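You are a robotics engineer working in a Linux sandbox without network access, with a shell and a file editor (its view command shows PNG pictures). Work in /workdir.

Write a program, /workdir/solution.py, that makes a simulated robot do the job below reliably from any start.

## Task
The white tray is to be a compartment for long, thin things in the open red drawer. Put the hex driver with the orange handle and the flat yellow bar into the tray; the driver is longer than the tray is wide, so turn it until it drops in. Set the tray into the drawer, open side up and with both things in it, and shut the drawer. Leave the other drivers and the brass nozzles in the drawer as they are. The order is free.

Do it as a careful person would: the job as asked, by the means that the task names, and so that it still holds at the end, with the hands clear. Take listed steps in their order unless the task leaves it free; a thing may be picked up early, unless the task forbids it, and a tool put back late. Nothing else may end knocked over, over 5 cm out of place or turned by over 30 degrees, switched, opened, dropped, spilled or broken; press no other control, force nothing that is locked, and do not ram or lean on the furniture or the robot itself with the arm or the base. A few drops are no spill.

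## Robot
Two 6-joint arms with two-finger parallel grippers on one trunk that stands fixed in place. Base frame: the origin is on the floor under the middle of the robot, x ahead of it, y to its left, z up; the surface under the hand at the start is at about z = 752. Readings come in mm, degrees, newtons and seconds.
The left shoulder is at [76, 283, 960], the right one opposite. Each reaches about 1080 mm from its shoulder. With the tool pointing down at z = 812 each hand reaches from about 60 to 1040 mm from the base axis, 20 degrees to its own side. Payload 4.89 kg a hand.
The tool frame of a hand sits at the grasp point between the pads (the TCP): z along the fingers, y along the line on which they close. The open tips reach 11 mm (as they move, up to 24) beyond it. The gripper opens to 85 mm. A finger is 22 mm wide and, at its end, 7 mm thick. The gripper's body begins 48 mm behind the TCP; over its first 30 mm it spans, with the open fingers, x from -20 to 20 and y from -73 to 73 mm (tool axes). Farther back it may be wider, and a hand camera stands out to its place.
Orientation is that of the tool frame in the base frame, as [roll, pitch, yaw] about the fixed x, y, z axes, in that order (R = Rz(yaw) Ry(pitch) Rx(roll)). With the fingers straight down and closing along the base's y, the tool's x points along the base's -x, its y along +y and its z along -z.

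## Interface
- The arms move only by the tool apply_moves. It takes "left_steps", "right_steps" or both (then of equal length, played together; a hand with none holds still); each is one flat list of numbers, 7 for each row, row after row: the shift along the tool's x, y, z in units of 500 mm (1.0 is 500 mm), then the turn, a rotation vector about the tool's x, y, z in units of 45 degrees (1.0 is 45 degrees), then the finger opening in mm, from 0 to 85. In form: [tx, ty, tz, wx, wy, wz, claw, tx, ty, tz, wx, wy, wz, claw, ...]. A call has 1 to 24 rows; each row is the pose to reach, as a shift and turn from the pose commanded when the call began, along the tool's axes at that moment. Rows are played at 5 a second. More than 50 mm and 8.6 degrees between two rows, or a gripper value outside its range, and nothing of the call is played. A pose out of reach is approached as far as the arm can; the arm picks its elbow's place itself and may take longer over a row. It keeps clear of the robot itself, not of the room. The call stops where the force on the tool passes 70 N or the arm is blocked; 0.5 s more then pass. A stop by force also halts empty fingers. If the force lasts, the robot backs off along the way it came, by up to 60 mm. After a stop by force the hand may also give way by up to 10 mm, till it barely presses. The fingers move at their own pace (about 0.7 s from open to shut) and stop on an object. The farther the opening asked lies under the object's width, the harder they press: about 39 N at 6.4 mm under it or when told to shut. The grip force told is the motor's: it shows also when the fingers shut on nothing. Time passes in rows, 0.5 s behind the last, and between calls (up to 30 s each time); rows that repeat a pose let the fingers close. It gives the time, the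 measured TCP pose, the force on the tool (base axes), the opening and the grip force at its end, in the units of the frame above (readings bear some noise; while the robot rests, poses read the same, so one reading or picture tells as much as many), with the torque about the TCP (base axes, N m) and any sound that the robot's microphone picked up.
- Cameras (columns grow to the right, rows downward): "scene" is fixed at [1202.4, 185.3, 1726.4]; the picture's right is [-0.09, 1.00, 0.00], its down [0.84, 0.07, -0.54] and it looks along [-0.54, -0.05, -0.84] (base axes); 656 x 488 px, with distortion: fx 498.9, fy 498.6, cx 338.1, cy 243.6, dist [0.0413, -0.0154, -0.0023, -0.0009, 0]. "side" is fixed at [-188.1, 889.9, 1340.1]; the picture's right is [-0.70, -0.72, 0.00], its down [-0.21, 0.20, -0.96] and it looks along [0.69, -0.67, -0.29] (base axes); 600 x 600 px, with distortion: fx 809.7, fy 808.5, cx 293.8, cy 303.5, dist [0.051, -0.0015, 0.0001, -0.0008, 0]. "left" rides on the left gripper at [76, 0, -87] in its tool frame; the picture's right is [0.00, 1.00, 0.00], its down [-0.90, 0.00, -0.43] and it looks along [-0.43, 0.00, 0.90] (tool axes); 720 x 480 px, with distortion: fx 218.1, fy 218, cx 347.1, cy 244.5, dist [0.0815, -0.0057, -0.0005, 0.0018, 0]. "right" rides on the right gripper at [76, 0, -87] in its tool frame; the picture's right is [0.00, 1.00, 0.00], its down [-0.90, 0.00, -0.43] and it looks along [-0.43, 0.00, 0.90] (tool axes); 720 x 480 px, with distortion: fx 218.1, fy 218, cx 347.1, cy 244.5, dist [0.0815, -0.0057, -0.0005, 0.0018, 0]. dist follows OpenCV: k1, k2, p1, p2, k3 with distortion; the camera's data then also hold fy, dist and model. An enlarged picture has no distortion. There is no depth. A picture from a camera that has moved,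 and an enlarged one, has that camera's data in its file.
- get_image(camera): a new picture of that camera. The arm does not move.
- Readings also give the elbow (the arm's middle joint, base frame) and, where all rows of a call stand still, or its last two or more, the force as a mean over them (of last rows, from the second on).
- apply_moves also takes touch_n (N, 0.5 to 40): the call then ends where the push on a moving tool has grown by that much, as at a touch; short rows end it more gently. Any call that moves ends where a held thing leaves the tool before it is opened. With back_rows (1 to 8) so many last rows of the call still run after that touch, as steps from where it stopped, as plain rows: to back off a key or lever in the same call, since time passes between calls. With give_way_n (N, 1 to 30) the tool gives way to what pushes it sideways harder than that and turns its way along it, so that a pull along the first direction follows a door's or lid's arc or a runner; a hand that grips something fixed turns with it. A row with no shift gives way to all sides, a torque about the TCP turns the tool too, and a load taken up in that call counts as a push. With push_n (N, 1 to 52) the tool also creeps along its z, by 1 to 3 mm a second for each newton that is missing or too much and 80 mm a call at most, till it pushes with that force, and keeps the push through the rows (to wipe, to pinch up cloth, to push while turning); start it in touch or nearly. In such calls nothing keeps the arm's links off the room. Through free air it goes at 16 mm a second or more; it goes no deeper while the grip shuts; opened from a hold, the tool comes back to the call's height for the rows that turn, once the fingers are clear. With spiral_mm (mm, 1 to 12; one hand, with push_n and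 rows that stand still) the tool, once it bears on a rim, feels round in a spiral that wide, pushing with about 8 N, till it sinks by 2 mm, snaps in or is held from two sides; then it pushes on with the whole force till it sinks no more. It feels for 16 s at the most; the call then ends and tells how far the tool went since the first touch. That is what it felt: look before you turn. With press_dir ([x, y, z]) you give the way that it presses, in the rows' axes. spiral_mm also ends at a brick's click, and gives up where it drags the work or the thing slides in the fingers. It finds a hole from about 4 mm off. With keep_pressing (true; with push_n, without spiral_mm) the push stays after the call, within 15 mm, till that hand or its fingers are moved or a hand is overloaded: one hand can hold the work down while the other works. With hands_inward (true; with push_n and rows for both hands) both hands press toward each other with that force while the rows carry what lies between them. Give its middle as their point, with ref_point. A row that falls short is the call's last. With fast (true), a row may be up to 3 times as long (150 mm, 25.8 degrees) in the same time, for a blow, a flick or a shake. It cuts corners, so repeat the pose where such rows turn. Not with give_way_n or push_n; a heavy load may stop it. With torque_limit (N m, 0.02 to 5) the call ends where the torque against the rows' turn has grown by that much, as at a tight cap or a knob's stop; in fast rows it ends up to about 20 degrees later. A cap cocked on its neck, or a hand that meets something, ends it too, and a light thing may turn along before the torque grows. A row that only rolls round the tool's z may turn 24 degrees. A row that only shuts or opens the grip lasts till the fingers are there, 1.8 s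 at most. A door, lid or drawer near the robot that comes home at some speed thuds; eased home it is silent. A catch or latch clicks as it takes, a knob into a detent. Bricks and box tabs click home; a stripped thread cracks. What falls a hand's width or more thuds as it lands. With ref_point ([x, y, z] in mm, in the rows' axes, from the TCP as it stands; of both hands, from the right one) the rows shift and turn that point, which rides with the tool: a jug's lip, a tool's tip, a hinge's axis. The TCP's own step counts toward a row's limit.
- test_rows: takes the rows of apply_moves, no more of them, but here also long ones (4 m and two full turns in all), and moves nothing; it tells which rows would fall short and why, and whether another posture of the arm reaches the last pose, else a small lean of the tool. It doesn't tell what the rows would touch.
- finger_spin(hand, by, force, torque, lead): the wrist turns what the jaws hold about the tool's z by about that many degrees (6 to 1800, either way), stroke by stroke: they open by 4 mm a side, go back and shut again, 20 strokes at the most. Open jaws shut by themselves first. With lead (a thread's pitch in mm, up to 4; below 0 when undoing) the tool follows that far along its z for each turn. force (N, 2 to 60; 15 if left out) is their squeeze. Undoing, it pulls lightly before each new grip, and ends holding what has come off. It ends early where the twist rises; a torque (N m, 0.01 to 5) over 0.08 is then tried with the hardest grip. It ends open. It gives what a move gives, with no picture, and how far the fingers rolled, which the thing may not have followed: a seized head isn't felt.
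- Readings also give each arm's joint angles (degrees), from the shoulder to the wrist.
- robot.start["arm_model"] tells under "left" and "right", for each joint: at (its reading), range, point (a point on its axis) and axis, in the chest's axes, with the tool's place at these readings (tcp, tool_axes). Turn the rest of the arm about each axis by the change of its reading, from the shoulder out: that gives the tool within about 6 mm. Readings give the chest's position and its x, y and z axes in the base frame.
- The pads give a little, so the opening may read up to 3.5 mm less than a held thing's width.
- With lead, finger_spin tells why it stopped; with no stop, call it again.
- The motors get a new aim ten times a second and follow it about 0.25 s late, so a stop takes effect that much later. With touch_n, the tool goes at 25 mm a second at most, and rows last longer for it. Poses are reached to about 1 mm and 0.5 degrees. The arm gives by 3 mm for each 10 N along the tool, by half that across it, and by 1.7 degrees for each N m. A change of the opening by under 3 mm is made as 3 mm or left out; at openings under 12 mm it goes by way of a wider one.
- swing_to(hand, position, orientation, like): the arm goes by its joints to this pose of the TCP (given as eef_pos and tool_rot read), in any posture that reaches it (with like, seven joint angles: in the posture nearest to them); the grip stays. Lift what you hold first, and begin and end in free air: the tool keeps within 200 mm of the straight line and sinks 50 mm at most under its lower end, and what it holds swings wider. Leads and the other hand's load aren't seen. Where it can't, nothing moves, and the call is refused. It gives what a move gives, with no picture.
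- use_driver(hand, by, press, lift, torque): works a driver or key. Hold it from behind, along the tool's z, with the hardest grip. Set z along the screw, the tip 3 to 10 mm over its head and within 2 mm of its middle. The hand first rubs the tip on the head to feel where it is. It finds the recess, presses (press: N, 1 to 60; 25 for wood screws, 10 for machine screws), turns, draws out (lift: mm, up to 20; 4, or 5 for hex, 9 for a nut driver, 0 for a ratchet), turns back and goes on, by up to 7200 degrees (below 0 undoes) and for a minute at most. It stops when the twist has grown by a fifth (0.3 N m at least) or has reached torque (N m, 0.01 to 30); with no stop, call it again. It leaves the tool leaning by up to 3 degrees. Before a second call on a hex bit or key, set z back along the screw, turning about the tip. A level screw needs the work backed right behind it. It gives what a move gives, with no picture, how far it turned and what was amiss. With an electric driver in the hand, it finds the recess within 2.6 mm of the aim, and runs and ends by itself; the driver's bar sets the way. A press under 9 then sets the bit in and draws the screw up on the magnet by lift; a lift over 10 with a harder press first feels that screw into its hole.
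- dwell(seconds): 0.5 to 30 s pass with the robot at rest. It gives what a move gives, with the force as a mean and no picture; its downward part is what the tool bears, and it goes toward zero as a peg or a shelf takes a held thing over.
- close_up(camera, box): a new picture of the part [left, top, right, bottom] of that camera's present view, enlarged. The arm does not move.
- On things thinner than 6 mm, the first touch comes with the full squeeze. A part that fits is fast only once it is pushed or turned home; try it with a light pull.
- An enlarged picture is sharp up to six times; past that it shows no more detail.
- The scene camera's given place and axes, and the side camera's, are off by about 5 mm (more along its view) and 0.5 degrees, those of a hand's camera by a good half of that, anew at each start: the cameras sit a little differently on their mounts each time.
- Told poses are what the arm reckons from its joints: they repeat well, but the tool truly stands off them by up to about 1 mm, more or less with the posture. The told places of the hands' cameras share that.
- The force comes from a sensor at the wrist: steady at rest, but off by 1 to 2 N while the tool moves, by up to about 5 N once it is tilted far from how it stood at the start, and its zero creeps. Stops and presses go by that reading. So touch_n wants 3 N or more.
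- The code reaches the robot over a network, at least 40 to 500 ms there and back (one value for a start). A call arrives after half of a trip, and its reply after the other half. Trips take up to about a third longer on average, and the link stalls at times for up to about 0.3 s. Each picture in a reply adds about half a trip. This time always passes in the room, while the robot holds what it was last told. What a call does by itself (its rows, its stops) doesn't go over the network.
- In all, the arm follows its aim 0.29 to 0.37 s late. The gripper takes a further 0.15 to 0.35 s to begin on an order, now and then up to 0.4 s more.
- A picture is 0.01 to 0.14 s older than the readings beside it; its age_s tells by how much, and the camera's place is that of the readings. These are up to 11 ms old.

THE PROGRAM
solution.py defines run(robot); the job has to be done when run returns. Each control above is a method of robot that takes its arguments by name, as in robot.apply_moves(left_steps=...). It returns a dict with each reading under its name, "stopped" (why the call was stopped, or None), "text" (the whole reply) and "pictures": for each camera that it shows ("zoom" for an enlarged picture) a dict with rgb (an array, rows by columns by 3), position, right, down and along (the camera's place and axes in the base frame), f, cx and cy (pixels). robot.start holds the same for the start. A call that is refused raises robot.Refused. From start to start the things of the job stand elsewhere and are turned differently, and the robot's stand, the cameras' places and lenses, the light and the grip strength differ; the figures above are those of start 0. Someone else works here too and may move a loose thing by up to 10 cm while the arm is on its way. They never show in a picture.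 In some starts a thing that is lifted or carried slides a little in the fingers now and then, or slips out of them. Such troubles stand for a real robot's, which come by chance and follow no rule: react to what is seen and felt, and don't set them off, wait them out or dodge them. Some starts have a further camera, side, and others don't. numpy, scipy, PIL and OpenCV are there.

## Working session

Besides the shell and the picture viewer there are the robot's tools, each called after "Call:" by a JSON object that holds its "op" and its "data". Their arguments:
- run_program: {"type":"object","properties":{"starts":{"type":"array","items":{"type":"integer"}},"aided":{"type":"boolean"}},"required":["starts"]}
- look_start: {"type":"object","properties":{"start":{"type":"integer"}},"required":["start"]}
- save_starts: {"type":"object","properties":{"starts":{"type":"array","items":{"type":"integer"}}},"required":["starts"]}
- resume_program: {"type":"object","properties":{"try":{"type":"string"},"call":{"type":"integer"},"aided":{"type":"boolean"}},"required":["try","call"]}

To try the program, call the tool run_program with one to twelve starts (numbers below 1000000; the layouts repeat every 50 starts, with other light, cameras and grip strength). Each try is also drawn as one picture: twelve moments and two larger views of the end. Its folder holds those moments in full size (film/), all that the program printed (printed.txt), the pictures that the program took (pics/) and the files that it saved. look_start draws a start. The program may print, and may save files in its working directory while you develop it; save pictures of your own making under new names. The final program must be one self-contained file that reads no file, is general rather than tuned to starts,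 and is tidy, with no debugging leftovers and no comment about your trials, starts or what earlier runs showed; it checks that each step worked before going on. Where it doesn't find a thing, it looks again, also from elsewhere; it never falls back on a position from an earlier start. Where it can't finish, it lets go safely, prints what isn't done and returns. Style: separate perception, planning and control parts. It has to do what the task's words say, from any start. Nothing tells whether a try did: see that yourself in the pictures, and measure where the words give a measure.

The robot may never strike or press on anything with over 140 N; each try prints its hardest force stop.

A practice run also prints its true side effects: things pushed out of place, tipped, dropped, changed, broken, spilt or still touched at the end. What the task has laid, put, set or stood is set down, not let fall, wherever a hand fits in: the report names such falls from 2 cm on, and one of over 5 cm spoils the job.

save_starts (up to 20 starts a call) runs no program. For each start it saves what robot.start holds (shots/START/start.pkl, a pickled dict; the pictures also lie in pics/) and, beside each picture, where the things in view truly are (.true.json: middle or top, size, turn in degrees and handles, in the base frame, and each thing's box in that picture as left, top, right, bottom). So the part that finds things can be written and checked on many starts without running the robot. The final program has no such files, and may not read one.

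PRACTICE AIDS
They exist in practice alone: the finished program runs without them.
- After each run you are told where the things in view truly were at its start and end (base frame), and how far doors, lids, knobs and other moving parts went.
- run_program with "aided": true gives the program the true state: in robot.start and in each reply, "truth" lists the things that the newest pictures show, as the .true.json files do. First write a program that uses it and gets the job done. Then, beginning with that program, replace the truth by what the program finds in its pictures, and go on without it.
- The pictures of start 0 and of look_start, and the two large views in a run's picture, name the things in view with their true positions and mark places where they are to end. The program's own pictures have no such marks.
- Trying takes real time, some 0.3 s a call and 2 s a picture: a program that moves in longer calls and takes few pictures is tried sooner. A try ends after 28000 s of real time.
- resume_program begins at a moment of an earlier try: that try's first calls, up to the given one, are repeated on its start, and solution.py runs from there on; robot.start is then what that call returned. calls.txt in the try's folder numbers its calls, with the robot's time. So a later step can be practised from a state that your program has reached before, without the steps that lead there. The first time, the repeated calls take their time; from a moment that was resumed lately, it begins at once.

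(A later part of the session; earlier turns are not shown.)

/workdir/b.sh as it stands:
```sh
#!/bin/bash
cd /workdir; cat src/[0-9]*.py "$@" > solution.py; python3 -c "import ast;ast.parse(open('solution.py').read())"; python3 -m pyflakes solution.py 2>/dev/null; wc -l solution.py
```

```bash
cd /workdir && sed -n 300,600p src/20_plan.py; cat dev/spy.py dev/drop2.py
```

```text
    places = levelled(world.things[TRAY], world.things[TRAY][2, 3]) @ frame(x, y, TRAY_FLOOR, yaw)
    others = Room(world, without=(kind, TRAY))
    free = others.clearance(transform(places, thing_points(kind)), floor=places[0, 2, 3]) > 3
    return places[free], (2.0 * np.abs(np.abs(y) - lane) + 0.3 * np.abs(x))[free]


def spots_in_drawer(world):
    """Tray poses on the drawer's floor with the most room around them, and their costs."""
    inside = (inverse(world.drawer) @ world.bench)[0, 3]
    x, y, yaw = grid(np.arange(DRAWER_INSIDE[0] + 62, inside - 62, 5), np.arange(-185, 186, 8), np.arange(-90, 90, 6))
    places = world.drawer @ frame(x, y, DRAWER_FLOOR, yaw)
    room = np.full(len(places), FAR)
    obstacles = [transform(pose, [(a, b, 0) for a in np.linspace(*box[0:2], 9) for b in box[2:4]])
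                 for pose, box in world.contents]
    obstacles += [transform(pose, thing_points(kind)) for kind, pose in world.things.items()
                  if kind in world.loose_tools() and not world.on_bench(kind)]
    for points in obstacles:
        beyond = np.abs(transform(inverse(places), points)[..., :2]) - TRAY.extent[1:4:2]
        room = np.minimum(room, (np.linalg.norm(np.maximum(beyond, 0), axis=-1)).min(1))
    ends = transform(frame(x, y, 0, yaw), corners(TRAY.extent))
    room = np.min([room, ends[..., 0].min(1) - DRAWER_INSIDE[0], inside - ends[..., 0].max(1),
                   DRAWER_INSIDE[3] - np.abs(ends[..., 1]).max(1)], 0)
    best = [i for i in np.argsort(-room)[:40] if room[i] > 4]
    return (np.concatenate([places[best], places[best] @ turn("z", 180)]), np.tile(2 * (FAR - room[best]), 2))


def best_place(world, arm, kind, held, goals, now, reserve=RESERVE):
    """The cheapest of the goals (poses and costs) for a thing that is held at `now`."""
    places, cost = goals
    if not len(places):
        return None, np.inf
    turning = np.abs(arm.solve(places @ held)[1] - arm.solve(now[None])[1])
    cost = cost + rate_places(world, arm, kind, held, places, reserve) + 0.04 * turning
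    return (places[np.argmin(cost)], cost.min()) if np.isfinite(cost.min()) else (None, np.inf)


def distinct(grasps, count):
    """The cheapest grasps of each hand, skipping those that hold a thing the same way."""
    chosen = {hand: {} for hand in HANDS}
    for grasp in grasps:
        if len(chosen[grasp.hand]) < count:
            key = (*np.round(grasp.held[:3, :3], 1).ravel(), *np.round(grasp.held[:2, 3] / 40))
            chosen[grasp.hand].setdefault(key, grasp)
    return sorted((grasp for of_hand in chosen.values() for grasp in of_hand.values()), key=lambda grasp: grasp.cost)


def plan_transfer(world, arms, grasps, goals, with_way=False):
    """The cheapest balanced grasp from which one of the goals can be reached, or None.
    `with_way` also makes sure that there is a way to it."""
    best, least = None, np.inf
    for grasp in distinct([grasp for grasp in grasps if grasp.balanced], 14):
        if grasp.cost >= least:
            break
        arm = arms[grasp.hand]
        place, cost = best_place(world, arm, grasp.kind, grasp.held, goals, grasp.pick_pose(world))
        if grasp.cost + cost < least and (not with_way or can_carry(world, arm, grasp, place)):
            best, least = grasp, grasp.cost + cost
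    return best


def free_spots(world, kind):
    """Poses on the bench with room around them, and their costs, the nearest first."""
    now = world.things[kind]
    x, y, spin = grid(np.arange(40, 380, 20), np.arange(-380, 481, 25), (0, -25, 25, -50, 50, -90, 90))
    places = world.bench @ frame(x, y, BENCH_TOP)
    places[:, :3, :3] = turn("z", yaw_of(now) + spin)[:, :3, :3]
    points = transform(places, thing_points(kind)[::2])
    room = Room(world, without=riders(world, kind)).clearance(points, floor=BENCH_TOP)
    room = np.minimum(room, transform(inverse(world.bench), points)[..., 0].min(1) + 10)
    cost = 0.15 * distance(places, now) + 0.2 * np.abs(spin) + 1.5 * np.maximum(32 - room, 0)
    order = [i for i in np.argsort(cost) if room[i] > 15]
    return places[order], cost[order]


def moved(world, kind, place):
    """The world after the thing, with all that rides on it, has been set at the place."""
    shift = place @ inverse(world.things[kind])
    return world.with_things({rider: shift @ world.things[rider] for rider in riders(world, kind)})


def plan_carry(world, arm, grasp, held, now, place):
    """The way of the tool from `now`, with the thing in hand, to above its place."""
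    room = Room(world, without=riders(world, grasp.kind))
    carried = transform(inverse(held), thing_points(grasp.kind))
    above = frame(z=grasp.lift_height()) @ place @ held
    if grasp.balanced:
        return plan_path(room, arm, now, above, grasp.kind.thickness, carried)
    return straight_way(room, arm, now, above, min(grasp.opening, grasp.kind.thickness), 5.0, place[2, 3], carried)


def can_carry(world, arm, grasp, place):
    return plan_carry(world, arm, grasp, grasp.held, grasp.lifted_pose(world), place) is not None


def plan_relay(world, arms, grasps, serves, quick):
    """A move that brings the thing to a free spot on the bench, where `serves` holds.
    `quick` weeds out spots at little cost.  None if there is no such move."""
    kind = grasps[0].kind
    places, costs = free_spots(world, kind)
    keep = quick(places)
    if grasps[0].pins:
        keep &= (angle_between(places, world.things[kind]) < 1) & (distance(places, world.things[kind]) < PIN_TRAVEL)
    places, costs = places[keep], costs[keep]
    grasps = distinct(grasps, 12)
    reach = [arms[grasp.hand].solve(frame(z=grasp.lift_height()) @ places @ grasp.held)[0] > 0 for grasp in grasps]
    pairs = sorted((costs[i] + grasp.cost + (0 if grasp.balanced else 15), i, g)
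                   for g, grasp in enumerate(grasps) for i in np.flatnonzero(reach[g])[:150])
    verdicts = {}
    for _, i, g in pairs[:600]:
        grasp, arm = grasps[g], arms[grasps[g].hand]
        if not verdicts.get(i, True) or np.isinf(rate_places(world, arm, kind, grasp.held, places[i:i + 1])[0]):
            continue
        if not can_carry(world, arm, grasp, places[i]):
            continue
        verdicts[i] = serves(moved(world, kind, places[i]))
        if verdicts[i]:
            remoteness = 3 * (distance(places, places[i]) + angle_between(places, places[i]))
            nearest = np.argsort(remoteness)[:40]
            return Move(grasp, "bench", (places[nearest], remoteness[nearest]))
    return None


# ======================================================================================
# Planning: what to move next
# ======================================================================================

@dataclass
class Move:
    """Take a thing by this grasp and bring it into the tray or the drawer, or to a spot."""
    grasp: Grasp
    goal: str
    spots: tuple = None   # on the bench: poses and their costs, the best first

    def goals(self, world, chosen=None, blocked=()):
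        """The poses that will do, and their costs.  These favour the one chosen before,
        unless the thing would not go down there."""
        places, cost = self.spots or (lanes_in_tray(world, self.grasp.kind) if self.goal == "tray"
                                      else spots_in_drawer(world))
        if chosen is not None:
            cost = cost + np.minimum(2 * distance(places, chosen) + angle_between(places, chosen), 25)
        for place in blocked[1:]:
            cost = cost + 5 * np.maximum(12 - distance(places, place), 0)
        return places, cost


def first(plans):
    """The first of the plans that has come to something, or None."""
    return next(filter(None, plans), None)


def reached_upright(arm, places, reserve=8.0):
    """Whether the arm gets its fingers straight down over the middle of each pose."""
    poses = frame(z=30 + CARRY_HEIGHT) @ places @ TOOL_DOWN
    return np.maximum(arm.solve(poses)[0], arm.solve(poses @ turn("z", 90))[0]) > reserve


def plain_grasps(kind, hands):
    tool, held, floor, opening, _, cost = grasp_table(kind, plain=True)
    return [Grasp(hand, kind, tool[i], held[i], floor[i], opening[i], True, cost[i])
            for hand in hands for i in np.argsort(cost)]


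def lifters(world, arms, kind):
    """The hands that can lift a thing from where it lies by a plain grasp."""
    return {grasp.hand for grasp in find_grasps(world, arms, kind, plain=True) if grasp.balanced}


def tray_serves(world, arms, drawer_spots, tool_grasps):
    """Whether the tray can be filled where it stands, and be lifted into the drawer then."""
    for kind, grasps in tool_grasps.items():
        lanes = lanes_in_tray(world, kind)
        if plan_transfer(world, arms, grasps, lanes) is None:
            hands = {grasp.hand for grasp in grasps} or HANDS
            if plan_transfer(world, arms, plain_grasps(kind, hands), lanes) is None:
                return False
    return plan_transfer(world, arms, find_grasps(world, arms, TRAY, plain=True), drawer_spots) is not None


def plan_tray_relay(world, arms, tool_grasps, serves):
    grasps = find_grasps(world, arms, TRAY)
    if not grasps:
        return None
    needed = [{grasp.hand for grasp in of_tool} or HANDS for of_tool in tool_grasps.values()] + [HANDS]
    for reserve in (8.0, -12.9):
        def quick(places):
            reached = {hand: reached_upright(arms[hand], places, reserve) for hand in HANDS}
            return np.all([np.any([reached[hand] for hand in hands], 0) for hands in needed], 0)
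        relay = plan_relay(world, arms, grasps, serves, quick)
        if relay:
            return relay
    return None


def plan_fetch(world, arms, kind, grasps, hands=HANDS):
    """Bring a thing to where one of these hands can lift it: in the fingers if they get a
    fair hold of it, else, if it is a tool, under their tips."""
    def quick(places):
        return np.any([reached_upright(arms[hand], places) for hand in hands], 0)

    def serves(after):
        return not lifters(after, arms, kind).isdisjoint(hands)

    def holds():
        fair = [grasp for grasp in grasps if grasp.cost < 90]
        yield fair
        yield kind in TOOLS and find_grasps(world, arms, kind, pin=True)
        yield grasps[len(fair):]

    return first(plan_relay(world, arms, some, serves, quick) for some in holds() if some)


def still_open(world, arms, relay):
    """Whether a relay that was planned with the tray left out can be made all the same."""
    grasp, arm, place = relay.grasp, arms[relay.grasp.hand], relay.spots[0][0]
    return (distance(world.things[TRAY], place) > 170 and still_fits(world, arm, grasp)
            and can_carry(world, arm, grasp, place))


def plan_move(world, arms):
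    """The next thing to move: tools out of tight spots, the tray within reach, the tools
    into it, by way of a handier spot if need be, and then the tray into the drawer.
    None if nothing can be moved."""
    tool_grasps = {kind: find_grasps(world, arms, kind) for kind in world.loose_tools()}
    drawer_spots = None if world.tray_stowed() else spots_in_drawer(world)

    def serves(after):
        return tray_serves(after, arms, drawer_spots, tool_grasps)

    def serves_elsewhere(after):
        return distance(after.things[TRAY], world.things[TRAY]) > 80 and serves(after)

    def moves():
        for kind, grasps in tool_grasps.items():
            if not any(grasp.balanced for grasp in grasps):
                yield plan_fetch(world, arms, kind, grasps)
        if world.on_bench(TRAY) and not serves(world):
            yield plan_tray_relay(world, arms, tool_grasps, serves)
            if not lifters(world, arms, TRAY):
                yield plan_fetch(world, arms, TRAY, find_grasps(world, arms, TRAY))
        if not tool_grasps:
            grasp = plan_transfer(world, arms, find_grasps(world, arms, TRAY), drawer_spots, with_way=True)
            yield grasp and Move(grasp, "drawer")
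        for kind, grasps in tool_grasps.items():
            grasp = plan_transfer(world, arms, grasps, lanes_in_tray(world, kind), with_way=True)
            yield grasp and Move(grasp, "tray")
        for kind, grasps in tool_grasps.items():
            lanes = lanes_in_tray(world, kind)
            hands = [hand for hand in HANDS if hand not in lifters(world, arms, kind)
                     and plan_transfer(world, arms, plain_grasps(kind, [hand]), lanes)]
            yield hands and plan_fetch(world, arms, kind, grasps, hands)
        hemmed_in = [kind for kind in tool_grasps if not lifters(world, arms, kind)]
        if world.on_bench(TRAY):
            bare = world.with_things(dict.fromkeys(riders(world, TRAY)))
            for kind in hemmed_in:
                relay = plan_fetch(bare, arms, kind, find_grasps(bare, arms, kind))
                yield relay and plan_tray_relay(world, arms, {}, lambda after: still_open(after, arms, relay))
            if not hemmed_in:
                yield plan_tray_relay(world, arms, tool_grasps, serves_elsewhere)

    return first(moves())


def plan_push(world, arms):
    """The hand to shut the drawer with, and its pose in the drawer's frame as the shut
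    fingers touch the front.  None if neither hand gets all the way."""
    y, lean, yaw = grid(np.arange(-150, 151, 30), (22, 30, 14), (0, -20, 20))
    pushes = frame(0, y, DRAWER_FRONT[5] - 32, yaw) @ TOOL_DOWN @ turn("y", -lean) @ frame(z=-tip_reach(0))
    tips = corners((-FINGER_HALF_WIDTH, FINGER_HALF_WIDTH, -FINGER_TIP, FINGER_TIP, tip_reach(0), tip_reach(0)))
    pushes[:, 0, 3] -= transform(pushes, tips)[..., 0].max(1)
    costs = []
    for arm in arms.values():
        cost = 0.05 * np.abs(y) + 0.3 * np.abs(lean - 22) + 0.2 * np.abs(yaw)
        for travel in np.linspace(0, world.drawer_gap(), 4):
            drawer = world.drawer @ frame(travel)
            room = Room(replace(world, drawer=drawer, things={}, contents=[]))
            clear, spare = room.check(arm, drawer @ frame(-PUSH_RUN_UP) @ pushes, 0.0)
            touching = room.check(arm, drawer @ frame(-4) @ pushes, 0.0)
            cost = cost + np.where(np.minimum(clear, touching[0]) > 2, strain(clear, spare), np.inf)
        costs.append(cost)
    hand, index = np.unravel_index(np.argmin(costs), np.shape(costs))
    return (list(arms)[hand], pushes[index]) if np.isfinite(np.min(costs)) else None




# ---- development only ----
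import time as _time
import pickle as _pk
import builtins as _bi
np.set_printoptions(suppress=True, precision=1, linewidth=200)
_truth = {}
_logf = open('log.txt', 'w')
def _log(*a): _bi.print(*a, file=_logf, flush=True)
_printed = [0]
def print(*a):
    _log(*a); _printed[0] += 1
    if _printed[0] < 6 or not a[0].startswith('Setback'): _bi.print(*a)
_names = {'sorting tray': TRAY, 'hex driver': DRIVER, 'test bar': BAR}
class _Spy:
    def __init__(s, robot): s._r = robot; s.n = 0; s.t = 0; s.keep(robot.start)
    def keep(s, r):
        s.t = r.get('time_s', s.t)
        t = r.get('truth'); t = t['things'] if isinstance(t, dict) else t
        if t and r.get('pictures'):
            _truth.clear()
            for x in t:
                if x['name'] in _names: _truth.setdefault(_names[x['name']], []).append(x)
    def __getattr__(s, a):
        f = getattr(s._r, a)
        if a in ('start', 'Refused'): return f
        def g(**k):
            r = f(**k); s.n += 1; s.keep(r)
            if a == 'apply_moves':
                h = 'left' if 'left_steps' in k else 'right'
                ex = [l for l in r['text'].split('\n') if not l.startswith(('left', 'right', 'chest', 'time'))]
                ex = [e.replace('the force on the tool changed by as much as was asked; the commanded pose now li', 'TOUCH|').split('|')[0] for e in ex]
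                if ex or 'push_n' in k: _log(f'   #{s.n} t{s.t} {h}', r[h + '_eef_pos'], 'F', r[h + '_contact_force'], 'gap', r[h + '_finger_gap'], [e[:140] for e in ex])
            return r
        return g
def _err(kind, pose):
    c = transform(pose, [(0, 0, kind.extent[5] / 2)])[0]
    o = f'{kind.name} {c} yaw {yaw_of(pose):.1f} tilt {tilt_of(pose):.1f}'
    if kind in _truth:
        x = min(_truth[kind], key=lambda x: np.linalg.norm(c - x['centre']))
        e = (c - x['centre']) @ pose[:3, :3]
        o += f"  ERR {e} yaw {wrap(yaw_of(pose) - x['yaw'], 360 if kind is DRIVER else 180):.1f} tt {x['tilt']}"
    return o
def _wrapf(name, after):
    f = globals()[name]
    def g(*a, **k):
        r = f(*a, **k); after(r, *a, **k); return r
    globals()[name] = g
_depth = [0]
_init = View.__init__
def _init2(s, picture): _init(s, picture); s.picture = picture
View.__init__ = _init2
_count = [0]
def _world(world):
    return None if world is None else dict(bench=world.bench, drawer=world.drawer, things={k.name: p for k, p in world.things.items()}, clutter=world.clutter, contents=world.contents)
def _dump(what, view, world, kind, guess, r):
    _count[0] += 1
    if _count[0] > 70: return
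    pic = dict(view.picture); pic['rgb'] = cv2.imencode('.png', pic['rgb'])[1]
    _pk.dump(dict(what=what, pic=pic, pose=view.pose, spheres=view.spheres, world=_world(world), kind=kind.name, guess=guess, ok=r is not None,
                  truth={k.name: v for k, v in _truth.items()}), open(f'd{_spy.n:03d}_{_count[0]:03d}_{what}_{kind.name}.pkl', 'wb'))
_wrapf('settle', lambda r, view, world, kind, guess, *a, **k: _depth[0] or _dump('settle', view, world, kind, guess, r))
_wrapf('see_in_hand', lambda r, view, kind, guess, *a: _dump('hand', view, None, kind, guess, r))
_search = search
def search(view, world, kind):
    _depth[0] += 1; r = _search(view, world, kind); _depth[0] -= 1; _dump('search', view, world, kind, None, r)
    _log(f'   #{_spy.n} search', kind.name + ' none' if r is None else _err(kind, r.pose) + f' sc {r.score:.2f} sh {r.share:.2f}'); return r
_wrapf('settle', lambda r, view, world, kind, *a, **k: _depth[0] or _log(f'   #{_spy.n} settle', kind.name + ' none' if r is None else _err(kind, r.pose) + f' sc {r.score:.2f} sh {r.share:.2f}'))
_wrapf('see_in_hand', lambda r, view, kind, guess, *a: _log(f'   #{_spy.n} in hand', kind.name + ' none' if r is None else _err(kind, r) + f' moved {(inverse(guess) @ r)[:3, 3]}'))
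_wrapf('camera_shift', lambda r, *a: _log(f'   #{_spy.n} shift', r))
_wrapf('find_drawer', lambda r, *a: _log(f'   #{_spy.n} drawer', None if r is None else (r[:2, 3], round(float(yaw_of(r)), 2))))
_wrapf('find_bench', lambda r, *a: _log(f'   #{_spy.n} bench', None if r is None else r[:2, 3]))
_wrapf('find_clutter', lambda r, v, w: _log('   clutter', [(*(inverse(w.bench) @ p)[:2, 3].astype(int).tolist(), int(b[1]), int(b[3])) for p, b in r]))
_wrapf('find_contents', lambda r, v, w: _log('   contents', [(*(inverse(w.drawer) @ p)[:2, 3].astype(int).tolist(), int(yaw_of(p)), int(b[1]), int(b[3])) for p, b in r]))
def _desc(m, world, arms):
    _pk.dump(_world(world), open(f'w{_spy.n:03d}.pkl', 'wb'))
    if not m: _log(f'MOVE #{_spy.n} none'); return
    g = m.grasp
    _log(f"MOVE #{_spy.n} t{_spy.t} {g.hand} {g.kind.name} -> {m.goal} tilt {np.degrees(np.arccos(-g.tool[2, 2])):.0f} skew {angle_between(g.tool, g.held):.0f} cant {np.degrees(np.arcsin(g.tool[2, 1])):.0f} at {(g.tool @ frame(z=24))[:2, 3].round(0)} open {g.opening:.0f} bal {int(g.balanced)} cost {g.cost:.0f}")
_wrapf('plan_move', _desc)
_lower = Job.lower
def _lower2(s, hand, kind, goal, *a, **k):
    r = _lower(s, hand, kind, goal, *a, **k); _log(f'   #{_spy.n} lower', r, (s.body.pose(hand) - goal)[:3, 3]); return r
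Job.lower = _lower2
_draw = Job.draw_out
def _draw2(s, move):
    _log('   draw from', s.world.things[move.grasp.kind][:3, 3], 'to', move.spots[0][0][:3, 3], 'contact', move.grasp.pick_pose(s.world)[:3, 3]); return _draw(s, move)
Job.draw_out = _draw2
_run = run
def run(robot):
    global _spy
    _spy = _Spy(robot); t = _time.process_time(); _run(_spy); print(f'calls {_spy.n} time {_spy.t} cpu {round(_time.process_time() - t)}')

_arrive = Job.arrive
_dropped = []
_rng = np.random.default_rng()
_deliver = Job.deliver
def _deliver2(s, move):
    s._move = move; return _deliver(s, move)
Job.deliver = _deliver2
def _arrive2(s, hand, path, stride):
    m = getattr(s, '_move', None)
    if m and m.goal == 'tray' and m.grasp.kind not in _dropped and s.holds(hand, m.grasp.kind) and stride == 30.0 and len(path) > 6:
        _dropped.append(m.grasp.kind)
        local = np.abs((inverse(s.world.things[TRAY]) @ path @ inverse(m.grasp.held))[:, :2, 3])
        n = max(int(np.argmin(np.abs((local - (85, 60)).max(1) - _rng.uniform(-30, 15)))), 2)
        _arrive(s, hand, path[:n + 1], stride)
        _log('DROP', m.grasp.kind.name, local[n])
        s.body.set_fingers(hand, 40); s.body.set_fingers(hand, 0)
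        raise Setback('dropped for the test')
    return _arrive(s, hand, path, stride)
Job.arrive = _arrive2
```

```bash
cd /workdir/dev && export PYTHONPATH=.:$PYTHONPATH && timeout 400 python fuzz.py 0:10 2>&1 | tail -15; cd /workdir && ./b.sh dev/spy.py dev/drop2.py
```

```text
ok 10 of 10 cpu 7.5 moves [0 0 0 7 2 1]
2046 solution.py
```

Call:
{"op": "run_program", "data": {"starts": [63,104,118,101,61,72], "aided": true}}

```text
start 63: the program ran to its end; ended at 233 s after 112 calls; force stops 0; side effects: none; picture: runs/018_start63/film.png
truly, at the start (base frame, mm): hex driver middle [874.0, 393.0, 910.0], turned -133.0 degrees; white sorting tray top [873.0, 33.0, 903.0], turned -26.0 degrees; test bar middle [805.0, -121.0, 905.0], turned 46.0 degrees; sorting tray middle [873.0, 33.0, 911.0], turned -26.0 degrees; inside of the third island drawer top [594.0, -33.0, 752.0], turned -90.0 degrees; third island drawer middle [536.0, -33.0, 784.0], slid to 300.0 (shut 0.0, open 312.0); brass nozzle middle [548.0, -243.0, 762.0], turned -77.0 degrees; brass nozzle middle [547.0, -207.0, 762.0], turned -104.0 degrees; brass nozzle middle [548.0, -153.0, 762.0], turned -84.0 degrees; brass nozzle middle [549.0, -114.0, 762.0], turned -76.0 degrees; brass nozzle middle [548.0, -60.0, 762.0], turned -97.0 degrees
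truly, at the end (base frame, mm): hex driver middle [834.0, 79.0, 765.0], turned 102.0 degrees; test bar middle [873.0, 93.0, 763.0], turned -78.0 degrees; sorting tray middle [851.0, 82.0, 763.0], turned -78.0 degrees; third island drawer middle [836.0, -33.0, 784.0], slid to -0.0 (shut 0.0, open 312.0)
truly, parts that move: third island drawer slides from 0 (shut) to 312 (open) mm: 300 at the start, -0 to 300 on the way, -0 at the end; white printer print head slides from -90 (shut) to 90 (open) mm: 0 at the start, 0 to 0 on the way, 0 at the end; white printer gantry slides from -100 (shut) to 10 (open) mm: -0 at the start, -0 to -0 on the way, -0 at the end; white printer model dial turns from 0 (shut) to 60 (open) degrees: -0 at the start, -0 to -0 on the way, -0 at the end; white printer bed carriage slides from -50 (shut) to 30 (open) mm: -0 at the start, -0 to -0 on the way, -0 at the end; second island drawer slides from 0 (shut) to 312 (open) mm: 0 at the start, 0 to 0 on the way, 0 at the end; second pull-out board slides from 0 (shut) to 300 (open) mm: 0 at the start, 0 to 0 on the way, 0 at the end; third pull-out board slides from 0 (shut) to 300 (open) mm: 0 at the start, 0 to 0 on the way, 0 at the end
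Setback: the left hand did not get through (stopped in row 7 (left hand): the held thing left the tool; the commanded pose is now the measured one).
Setback: the left hand did not get through (stopped in row 10 (left hand): the held thing left the tool; the commanded pose is now the measured one).
Setback: dropped for the test.
Done: both things lie in the tray, the tray is in the drawer, and the drawer is shut.
calls 112 time 232.7 cpu 28

start 104: the program ran to its end; ended at 235 s after 119 calls; force stops 0; side effects: none; picture: runs/018_start104/film.png
truly, at the start (base frame, mm): hex driver middle [766.0, 288.0, 910.0], turned 0.0 degrees; white sorting tray top [842.0, 24.0, 903.0], turned -19.0 degrees; test bar middle [844.0, -167.0, 905.0], turned 166.0 degrees; sorting tray middle [842.0, 24.0, 911.0], turned -19.0 degrees; inside of the third island drawer top [594.0, 17.0, 752.0], turned -90.0 degrees; third island drawer middle [536.0, 17.0, 784.0], slid to 300.0 (shut 0.0, open 312.0); brass nozzle middle [547.0, -157.0, 762.0], turned -104.0 degrees; brass nozzle middle [548.0, -193.0, 762.0], turned -77.0 degrees; brass nozzle middle [548.0, -103.0, 762.0], turned -84.0 degrees; hex driver middle [647.0, 132.0, 762.0], turned -77.0 degrees; brass nozzle middle [549.0, -64.0, 762.0], turned -76.0 degrees; hex driver middle [456.0, 137.0, 762.0], turned -78.0 degrees; brass nozzle middle [548.0, -10.0, 762.0], turned -97.0 degrees; white printer model dial middle [1015.0, -225.0, 940.0], turned to -0.0 degrees (shut 0.0, open 60.0)
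truly, at the end (base frame, mm): hex driver middle [860.0, 141.0, 765.0], turned -79.0 degrees; test bar middle [802.0, 145.0, 760.0], turned -79.0 degrees; sorting tray middle [848.0, 137.0, 763.0], turned -78.0 degrees; third island drawer middle [836.0, 17.0, 784.0], slid to -0.0 (shut 0.0, open 312.0)
truly, parts that move: third island drawer slides from 0 (shut) to 312 (open) mm: 300 at the start, -0 to 300 on the way, -0 at the end; white printer model dial turns from 0 (shut) to 60 (open) degrees: -0 at the start, -0 to -0 on the way, -0 at the end; white printer print head slides from -90 (shut) to 90 (open) mm: 0 at the start, 0 to 0 on the way, 0 at the end; white printer gantry slides from -100 (shut) to 10 (open) mm: -0 at the start, -0 to -0 on the way, -0 at the end; white printer bed carriage slides from -50 (shut) to 30 (open) mm: -0 at the start, -0 to -0 on the way, -0 at the end; second island drawer slides from 0 (shut) to 312 (open) mm: 0 at the start, 0 to 0 on the way, 0 at the end; third pull-out board slides from 0 (shut) to 300 (open) mm: 0 at the start, 0 to 0 on the way, 0 at the end; second pull-out board slides from 0 (shut) to 300 (open) mm: 0 at the start, 0 to 0 on the way, 0 at the end
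Setback: dropped for the test.
Setback: dropped for the test.
Setback: the left hand did not get through (stopped in row 5 (left hand): the held thing left the tool; the commanded pose is now the measured one).
Done: both things lie in the tray, the tray is in the drawer, and the drawer is shut.
calls 119 time 234.7 cpu 31

start 118: the program ran to its end; ended at 231 s after 92 calls; force stops 0; side effects: none; picture: runs/018_start118/film.png
truly, at the start (base frame, mm): hex driver middle [845.0, 409.0, 910.0], turned -64.0 degrees; white sorting tray top [780.0, -12.0, 903.0], turned -100.0 degrees; test bar middle [914.0, -223.0, 905.0], turned 139.0 degrees; sorting tray middle [780.0, -12.0, 911.0], turned -100.0 degrees; inside of the third island drawer top [594.0, -33.0, 752.0], turned -90.0 degrees; third island drawer middle [536.0, -33.0, 784.0], slid to 300.0 (shut 0.0, open 312.0); hex driver middle [456.0, 87.0, 762.0], turned -78.0 degrees; brass nozzle middle [547.0, -207.0, 762.0], turned -104.0 degrees; brass nozzle middle [548.0, -153.0, 762.0], turned -84.0 degrees; brass nozzle middle [548.0, -243.0, 762.0], turned -77.0 degrees; hex driver middle [647.0, 82.0, 762.0], turned -77.0 degrees; brass nozzle middle [549.0, -114.0, 762.0], turned -76.0 degrees; brass nozzle middle [548.0, -60.0, 762.0], turned -97.0 degrees
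truly, at the end (base frame, mm): hex driver middle [837.0, 67.0, 765.0], turned -79.0 degrees; test bar middle [898.0, 57.0, 760.0], turned 108.0 degrees; sorting tray middle [854.0, 70.0, 763.0], turned -78.0 degrees; third island drawer middle [836.0, -33.0, 784.0], slid to -0.0 (shut 0.0, open 312.0)
truly, parts that move: third island drawer slides from 0 (shut) to 312 (open) mm: 300 at the start, -0 to 300 on the way, -0 at the end; white printer print head slides from -90 (shut) to 90 (open) mm: 0 at the start, 0 to 0 on the way, 0 at the end; white printer gantry slides from -100 (shut) to 10 (open) mm: -0 at the start, -0 to -0 on the way, -0 at the end; white printer model dial turns from 0 (shut) to 60 (open) degrees: -0 at the start, -0 to -0 on the way, -0 at the end; white printer bed carriage slides from -50 (shut) to 30 (open) mm: -0 at the start, -0 to -0 on the way, -0 at the end; second island drawer slides from 0 (shut) to 312 (open) mm: 0 at the start, 0 to 0 on the way, 0 at the end; second pull-out board slides from 0 (shut) to 300 (open) mm: 0 at the start, 0 to 0 on the way, 0 at the end; third pull-out board slides from 0 (shut) to 300 (open) mm: 0 at the start, 0 to 0 on the way, 0 at the end
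Setback: the fingers met something above the driver.
Setback: the left hand did not get through (stopped in row 12 (left hand): the held thing left the tool; the commanded pose is now the measured one).
Setback: dropped for the test.
Done: both things lie in the tray, the tray is in the drawer, and the drawer is shut.
calls 92 time 231.2 cpu 26

start 101: the program ran to its end; ended at 235 s after 101 calls; force stops 0; side effects: none; picture: runs/018_start101/film.png
truly, at the start (base frame, mm): hex driver middle [834.0, 417.0, 910.0], turned 178.0 degrees; white sorting tray top [759.0, 224.0, 903.0], turned 166.0 degrees; test bar middle [899.0, -219.0, 905.0], turned -116.0 degrees; sorting tray middle [759.0, 224.0, 911.0], turned 166.0 degrees; inside of the third island drawer top [594.0, 17.0, 752.0], turned -90.0 degrees; third island drawer middle [536.0, 17.0, 784.0], slid to 300.0 (shut 0.0, open 312.0); brass nozzle middle [547.0, -157.0, 762.0], turned -104.0 degrees; brass nozzle middle [548.0, -193.0, 762.0], turned -77.0 degrees; brass nozzle middle [548.0, -103.0, 762.0], turned -84.0 degrees; brass nozzle middle [549.0, -64.0, 762.0], turned -76.0 degrees; hex driver middle [456.0, 137.0, 762.0], turned -78.0 degrees; brass nozzle middle [548.0, -10.0, 762.0], turned -97.0 degrees
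truly, at the end (base frame, mm): hex driver middle [886.0, 131.0, 765.0], turned 103.0 degrees; test bar middle [829.0, 118.0, 760.0], turned -77.0 degrees; sorting tray middle [854.0, 119.0, 763.0], turned 102.0 degrees; third island drawer middle [836.0, 17.0, 784.0], slid to -0.0 (shut 0.0, open 312.0)
truly, parts that move: third island drawer slides from 0 (shut) to 312 (open) mm: 300 at the start, -0 to 300 on the way, -0 at the end; white printer print head slides from -90 (shut) to 90 (open) mm: 0 at the start, 0 to 0 on the way, 0 at the end; white printer gantry slides from -100 (shut) to 10 (open) mm: -0 at the start, -0 to -0 on the way, -0 at the end; white printer model dial turns from 0 (shut) to 60 (open) degrees: -0 at the start, -0 to -0 on the way, -0 at the end; white printer bed carriage slides from -50 (shut) to 30 (open) mm: -0 at the start, -0 to -0 on the way, -0 at the end; second island drawer slides from 0 (shut) to 312 (open) mm: 0 at the start, 0 to 0 on the way, 0 at the end; third pull-out board slides from 0 (shut) to 300 (open) mm: 0 at the start, 0 to 0 on the way, 0 at the end; second pull-out board slides from 0 (shut) to 300 (open) mm: 0 at the start, 0 to 0 on the way, 0 at the end
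Setback: dropped for the test.
Setback: dropped for the test.
Done: both things lie in the tray, the tray is in the drawer, and the drawer is shut.
calls 101 time 235.3 cpu 29

start 61: the program ran to its end; ended at 283 s after 116 calls; force stops 0; side effects: none; picture: runs/018_start61/film.png
truly, at the start (base frame, mm): hex driver middle [857.0, 376.0, 910.0], turned -52.0 degrees; white sorting tray top [1001.0, 72.0, 903.0], turned -86.0 degrees; test bar middle [812.0, -88.0, 905.0], turned 160.0 degrees; sorting tray middle [1001.0, 72.0, 911.0], turned -86.0 degrees; inside of the third island drawer top [594.0, -33.0, 752.0], turned -90.0 degrees; third island drawer middle [536.0, -33.0, 784.0], slid to 300.0 (shut 0.0, open 312.0); brass nozzle middle [548.0, -243.0, 762.0], turned -77.0 degrees; brass nozzle middle [547.0, -207.0, 762.0], turned -104.0 degrees; brass nozzle middle [548.0, -153.0, 762.0], turned -84.0 degrees; brass nozzle middle [549.0, -114.0, 762.0], turned -76.0 degrees; brass nozzle middle [548.0, -60.0, 762.0], turned -97.0 degrees; hex driver middle [456.0, 87.0, 762.0], turned -78.0 degrees; hex driver middle [647.0, 82.0, 762.0], turned -77.0 degrees; white printer model dial middle [1015.0, -275.0, 940.0], turned to -0.0 degrees (shut 0.0, open 60.0)
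truly, at the end (base frame, mm): hex driver middle [836.0, 68.0, 765.0], turned -76.0 degrees; test bar middle [877.0, 78.0, 760.0], turned 102.0 degrees; sorting tray middle [852.0, 71.0, 763.0], turned -78.0 degrees; third island drawer middle [836.0, -33.0, 784.0], slid to -0.0 (shut 0.0, open 312.0)
truly, parts that move: third island drawer slides from 0 (shut) to 312 (open) mm: 300 at the start, -0 to 300 on the way, -0 at the end; white printer model dial turns from 0 (shut) to 60 (open) degrees: -0 at the start, -0 to -0 on the way, -0 at the end; white printer print head slides from -90 (shut) to 90 (open) mm: 0 at the start, 0 to 0 on the way, 0 at the end; white printer gantry slides from -100 (shut) to 10 (open) mm: -0 at the start, -0 to -0 on the way, -0 at the end; white printer bed carriage slides from -50 (shut) to 30 (open) mm: -0 at the start, -0 to -0 on the way, -0 at the end; third pull-out board slides from 0 (shut) to 300 (open) mm: 0 at the start, 0 to 0 on the way, 0 at the end; second island drawer slides from 0 (shut) to 312 (open) mm: 0 at the start, 0 to 0 on the way, 0 at the end; second pull-out board slides from 0 (shut) to 300 (open) mm: 0 at the start, 0 to 0 on the way, 0 at the end
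Setback: dropped for the test.
Setback: dropped for the test.
Done: both things lie in the tray, the tray is in the drawer, and the drawer is shut.
calls 116 time 283.0 cpu 29

start 72: the program ran to its end; ended at 235 s after 102 calls; force stops 0; side effects: none; picture: runs/018_start72/film.png
truly, at the start (base frame, mm): hex driver middle [815.0, 152.0, 910.0], turned -5.0 degrees; white sorting tray top [914.0, -36.0, 903.0], turned 53.0 degrees; test bar middle [778.0, -197.0, 905.0], turned -135.0 degrees; sorting tray middle [914.0, -36.0, 911.0], turned 53.0 degrees; inside of the third island drawer top [544.0, -83.0, 752.0], turned -90.0 degrees; third island drawer middle [486.0, -83.0, 784.0], slid to 300.0 (shut 0.0, open 312.0); brass nozzle middle [497.0, -257.0, 762.0], turned -104.0 degrees; brass nozzle middle [498.0, -293.0, 762.0], turned -77.0 degrees; brass nozzle middle [498.0, -203.0, 762.0], turned -84.0 degrees; brass nozzle middle [499.0, -164.0, 762.0], turned -76.0 degrees; brass nozzle middle [498.0, -110.0, 762.0], turned -97.0 degrees
truly, at the end (base frame, mm): hex driver middle [788.0, 25.0, 765.0], turned 102.0 degrees; test bar middle [846.0, 16.0, 760.0], turned -85.0 degrees; sorting tray middle [805.0, 29.0, 763.0], turned 102.0 degrees; third island drawer middle [786.0, -83.0, 784.0], slid to -0.0 (shut 0.0, open 312.0)
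truly, parts that move: third island drawer slides from 0 (shut) to 312 (open) mm: 300 at the start, -0 to 300 on the way, -0 at the end; white printer bed carriage slides from -50 (shut) to 30 (open) mm: -0 at the start, -0 to -0 on the way, -0 at the end; white printer gantry slides from -100 (shut) to 10 (open) mm: -0 at the start, -0 to -0 on the way, -0 at the end; white printer model dial turns from 0 (shut) to 60 (open) degrees: -0 at the start, -0 to -0 on the way, -0 at the end; third pull-out board slides from 0 (shut) to 300 (open) mm: 0 at the start, 0 to 0 on the way, 0 at the end; second island drawer slides from 0 (shut) to 312 (open) mm: 0 at the start, 0 to 0 on the way, 0 at the end; second pull-out board slides from 0 (shut) to 300 (open) mm: 0 at the start, 0 to 0 on the way, 0 at the end
Setback: dropped for the test.
Setback: dropped for the test.
Done: both things lie in the tray, the tray is in the drawer, and the drawer is shut.
calls 102 time 234.9 cpu 27
```

```bash
cd /workdir && cut -c1-230 runs/018_start118/log.txt | head -90
```

```text
   #0 shift [-1.8  3.4  0.4]
   #0 shift [-3.6 -3.  -2.4]
   #0 drawer (array([376.2, -33.7]), -0.06)
   #0 bench [677.2 -33.9]
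   #3 shift [-1.8  3.1  0.3]
   #3 drawer (array([375. , -28.2]), -0.17)
   #3 drawer (array([375.9, -32.1]), -0.09)
   #3 bench [676.9 -32.6]
   contents [(78, 121, -78, 77, 10), (269, 115, -76, 77, 10), (171, -27, 89, 4, 4), (171, -81, 89, 5, 4), (170, -118, 89, 5, 5), (169, -171, 89, 6, 5), (169, -208, 89, 6, 6)]
   #6 shift [-3.5 -2.9 -2.3]
   #6 search tray [780.5 -14.5 911. ] yaw 79.8 tilt 0.0  ERR [-2.3 -1.   0. ] yaw -0.2 tt 0 sc 1.00 sh 1.00
   #7 settle tray [781.2 -13.7 911. ] yaw 79.9 tilt 0.0  ERR [-1.5 -1.4  0. ] yaw -0.1 tt 0 sc 1.00 sh 1.00
   #7 search driver [844.1 407.2 910. ] yaw -63.4 tilt 0.0  ERR [ 1.2 -1.6  0. ] yaw 0.6 tt 0 sc 0.94 sh 1.00
   #8 settle driver [845.3 407.2 910. ] yaw -63.6 tilt 0.0  ERR [ 1.7 -0.5  0. ] yaw 0.4 tt 0 sc 0.83 sh 1.00
   #8 search bar [ 915.8 -226.6  905. ] yaw 138.8 tilt 0.0  ERR [-3.7  1.5  0. ] yaw -0.2 tt 0 sc 1.00 sh 1.00
   #9 settle bar [ 916.  -225.3  905. ] yaw 139.0 tilt 0.0  ERR [-3.   0.5  0. ] yaw -0.0 tt 0 sc 1.00 sh 1.00
   #12 shift [-2.2  4.   0.5]
   #12 search tray [780.  -10.9 911. ] yaw 79.5 tilt 0.0  ERR [1.1 0.2 0. ] yaw -0.5 tt 0 sc 1.00 sh 0.92
   #12 search driver none
   #12 search bar [ 913.5 -222.4  905. ] yaw 138.7 tilt 0.0  ERR [ 0.8 -0.1  0. ] yaw -0.3 tt 0 sc 0.99 sh 1.00
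   #13 settle bar [ 913.6 -222.9  905. ] yaw 138.8 tilt 0.0  ERR [0.3 0.2 0. ] yaw -0.2 tt 0 sc 0.99 sh 1.00
   clutter [(433, 586, 30, 30), (313, 535, 71, 40), (380, 389, 22, 16), (310, 329, 25, 18), (454, 297, 26, 18), (469, 106, 28, 16)]
MOVE #13 t32.1 left driver -> tray tilt 0 skew 0 cant 0 at [-24.   0.] open 37 bal 1 cost 0
   #16 settle driver [845.5 408.3 910. ] yaw -63.6 tilt 0.0  ERR [0.9 0.2 0. ] yaw 0.4 tt 0 sc 0.98 sh 1.00
   #18 t53.7 left [835.2, 429.8, 934.7] F [-0.6, -0.3, 3.2] gap 36.9 ['stopped in row 3 (left hand): TOUCH']
Setback: the fingers met something above the driver.
   #22 shift [-3.2 -2.8 -2.3]
   #22 search driver [841.1 463.3 910. ] yaw -64.4 tilt 0.0  ERR [-0.6 -0.7  0. ] yaw -0.4 tt 0 sc 0.97 sh 0.87
   #23 settle driver [841.9 462.3 910. ] yaw -64.3 tilt 0.0  ERR [ 0.6 -0.4  0. ] yaw -0.3 tt 0 sc 0.98 sh 1.00
MOVE #23 t59.2 left driver -> tray tilt 0 skew 0 cant 0 at [-24.   0.] open 37 bal 1 cost 0
   #25 settle driver [842.3 462.8 910. ] yaw -64.3 tilt 0.0  ERR [0.3 0.1 0. ] yaw -0.3 tt 0 sc 0.98 sh 1.00
   #30 in hand driver [843.6 462.  944.1] yaw -64.0 tilt 0.1  ERR [ 1.1  0.1 -1.9] yaw 0.0 tt 0 moved [ 1.6  0.3 -2. ]
   #31 t79.5 left [812.5, 187.7, 963.6] F [0.7, 1.4, -0.1] gap 0.0 ['stopped in row 12 (left hand): the held thing left the tool; the commanded pose is now the measured one']
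Setback: the left hand did not get through (stopped in row 12 (left hand): the held thing left the tool; the commanded pose is now the measured one).
   #35 shift [-3.1 -3.5 -2.3]
   #35 search driver [818.4 222.1 910. ] yaw -82.2 tilt 0.0  ERR [-0.2 -0.6  0. ] yaw -0.2 tt 0 sc 0.96 sh 1.00
   #36 settle driver [818.6 221.7 910. ] yaw -82.2 tilt 0.0  ERR [ 0.2 -0.4  0. ] yaw -0.2 tt 0 sc 0.94 sh 1.00
MOVE #36 t86.4 left driver -> tray tilt 0 skew 0 cant 0 at [-24.   0.] open 37 bal 1 cost 0
   #38 settle driver [819.  221.2 910. ] yaw -82.2 tilt 0.0  ERR [ 0.7 -0.1  0. ] yaw -0.2 tt 0 sc 0.98 sh 1.00
   #43 in hand driver [817.7 221.8 945.1] yaw -82.7 tilt 1.4  ERR [ 0.1 -0.3  0.1] yaw 0.3 tt 1 moved [-0.7 -0.7 -1.4]
   #45 in hand driver [765.3 -11.2 949. ] yaw -99.8 tilt 1.6  ERR [ 0.2  0.3 -0. ] yaw 0.2 tt 2 moved [0.1 0.3 0.1]
   #45 settle tray [779.9 -12.4 911. ] yaw 79.8 tilt 0.0  ERR [-0.4  0.1  0. ] yaw -0.2 tt 0 sc 0.99 sh 0.57
   #47 t110.4 left [767.7, 14.3, 929.8] F [0.0, 0.7, 1.3] gap 19.2 ['stopped in row 3 (left hand): TOUCH']
   #47 lower True [0.  0.5 0. ]
   #50 settle tray [780.  -13.1 911. ] yaw 79.9 tilt 0.0  ERR [-1.  -0.2  0. ] yaw -0.1 tt 0 sc 0.99 sh 0.68
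   #50 settle driver [763.1  -9.3 913. ] yaw -100.2 tilt 0.0  ERR [0.3 0.2 0. ] yaw -0.2 tt 0 sc 0.98 sh 1.00
MOVE #50 t114.1 right bar -> tray tilt 0 skew 0 cant 0 at [14.  0.] open 34 bal 1 cost 11
   #54 settle bar [ 912.3 -221.4  905. ] yaw 138.7 tilt 0.0  ERR [ 2.3 -0.1  0. ] yaw -0.3 tt 0 sc 0.95 sh 1.00
   #59 in hand bar [ 912.4 -221.3  939.1] yaw 138.7 tilt 0.7  ERR [ 2.3 -0.3 -1.9] yaw -0.3 tt 0 moved [ 0.8 -0.2 -1.3]
DROP bar [20.2 39.8]
Setback: dropped for the test.
   #66 shift [-1.6  4.   0.5]
   #66 search bar [815.8 -40.3 908. ] yaw 85.9 tilt 0.0  ERR [0.7 0.3 0. ] yaw -0.1 tt 0 sc 0.95 sh 1.00
   #67 settle bar [815.3 -40.1 908. ] yaw 85.5 tilt 0.0  ERR [0.8 0.8 0. ] yaw -0.5 tt 0 sc 0.98 sh 1.00
MOVE #67 t151.5 right tray -> drawer tilt 0 skew 0 cant 0 at [ 0. 58.] open 21 bal 1 cost 9
   #69 settle tray [778.7 -11.4 911. ] yaw 79.6 tilt 0.0  ERR [0.4 1.4 0. ] yaw -0.4 tt 0 sc 1.00 sh 0.82
   #69 settle driver [762.1  -7.2 913. ] yaw -100.3 tilt 0.0  ERR [-1.6 -1.2  0. ] yaw -0.3 tt 0 sc 0.93 sh 0.51
   #69 settle bar [815.2 -40.5 908. ] yaw 85.5 tilt 0.0  ERR [0.4 0.8 0. ] yaw -0.5 tt 0 sc 0.99 sh 1.00
   #74 in hand tray [777.3 -11.6 945.4] yaw 79.2 tilt 0.5  ERR [ 0.3  0.8 -1.6] yaw 0.2 tt 1 moved [ 0.1  0.4 -1.1]
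   #76 in hand tray [553.5  69.6 796.8] yaw 102.2 tilt 0.5  ERR [ 0.7  0.3 -1.2] yaw 0.2 tt 1 moved [ 0.2 -0.1 -0.4]
   #78 t179.7 right [496.4, 58.7, 780.2] F [-0.3, 0.0, 1.7] gap 2.8 ['stopped in row 3 (right hand): TOUCH']
   #78 lower True [ 0.3  0.5 -2. ]
   #81 settle tray [552.9  70.8 763. ] yaw 101.7 tilt 0.0  ERR [1.  0.9 0. ] yaw -0.3 tt 0 sc 1.00 sh 0.78
   #81 settle driver [535.9  68.2 765. ] yaw -78.6 tilt 0.0  ERR [-1.4 -0.8  0. ] yaw 0.4 tt 0 sc 0.96 sh 0.57
   #81 settle bar [597.9  57.3 760. ] yaw 107.9 tilt 0.0  ERR [0.6 0.9 0. ] yaw -0.1 tt 0 sc 0.99 sh 1.00
   #90 t224.7 left [659.5, -32.6, 864.6] F [-1.0, 0.2, -1.4] gap 0.0 ['stopped in row 6 (left hand): TOUCH']
Done: both things lie in the tray, the tray is in the drawer, and the drawer is shut.
calls 92 time 231.2 cpu 26
```

View /workdir/runs/018_start118/film.png

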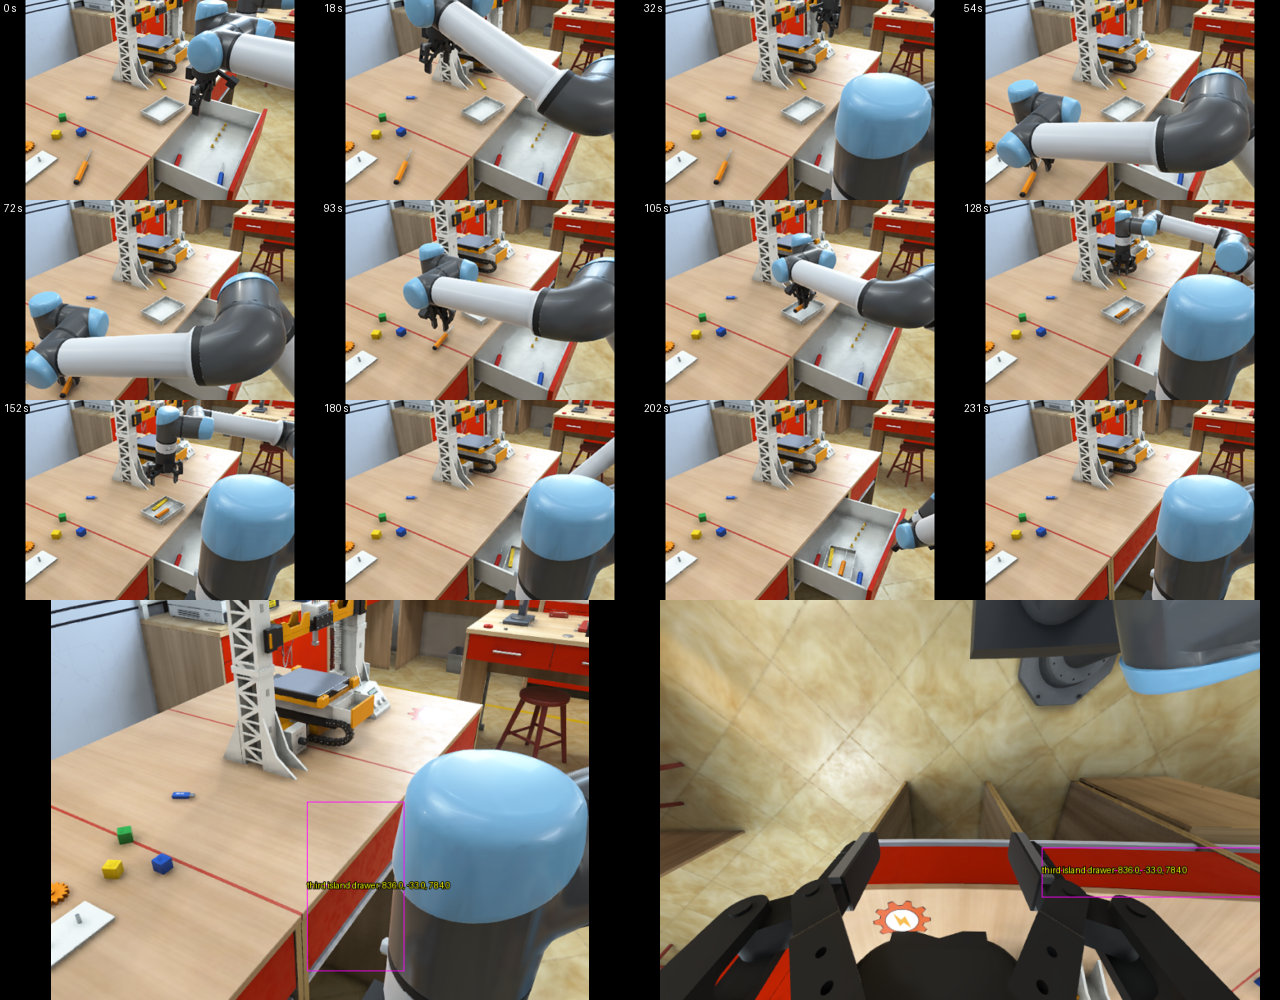

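```bash
cd /workdir && ./b.sh dev/spy.py
```

```text
2026 solution.py
```

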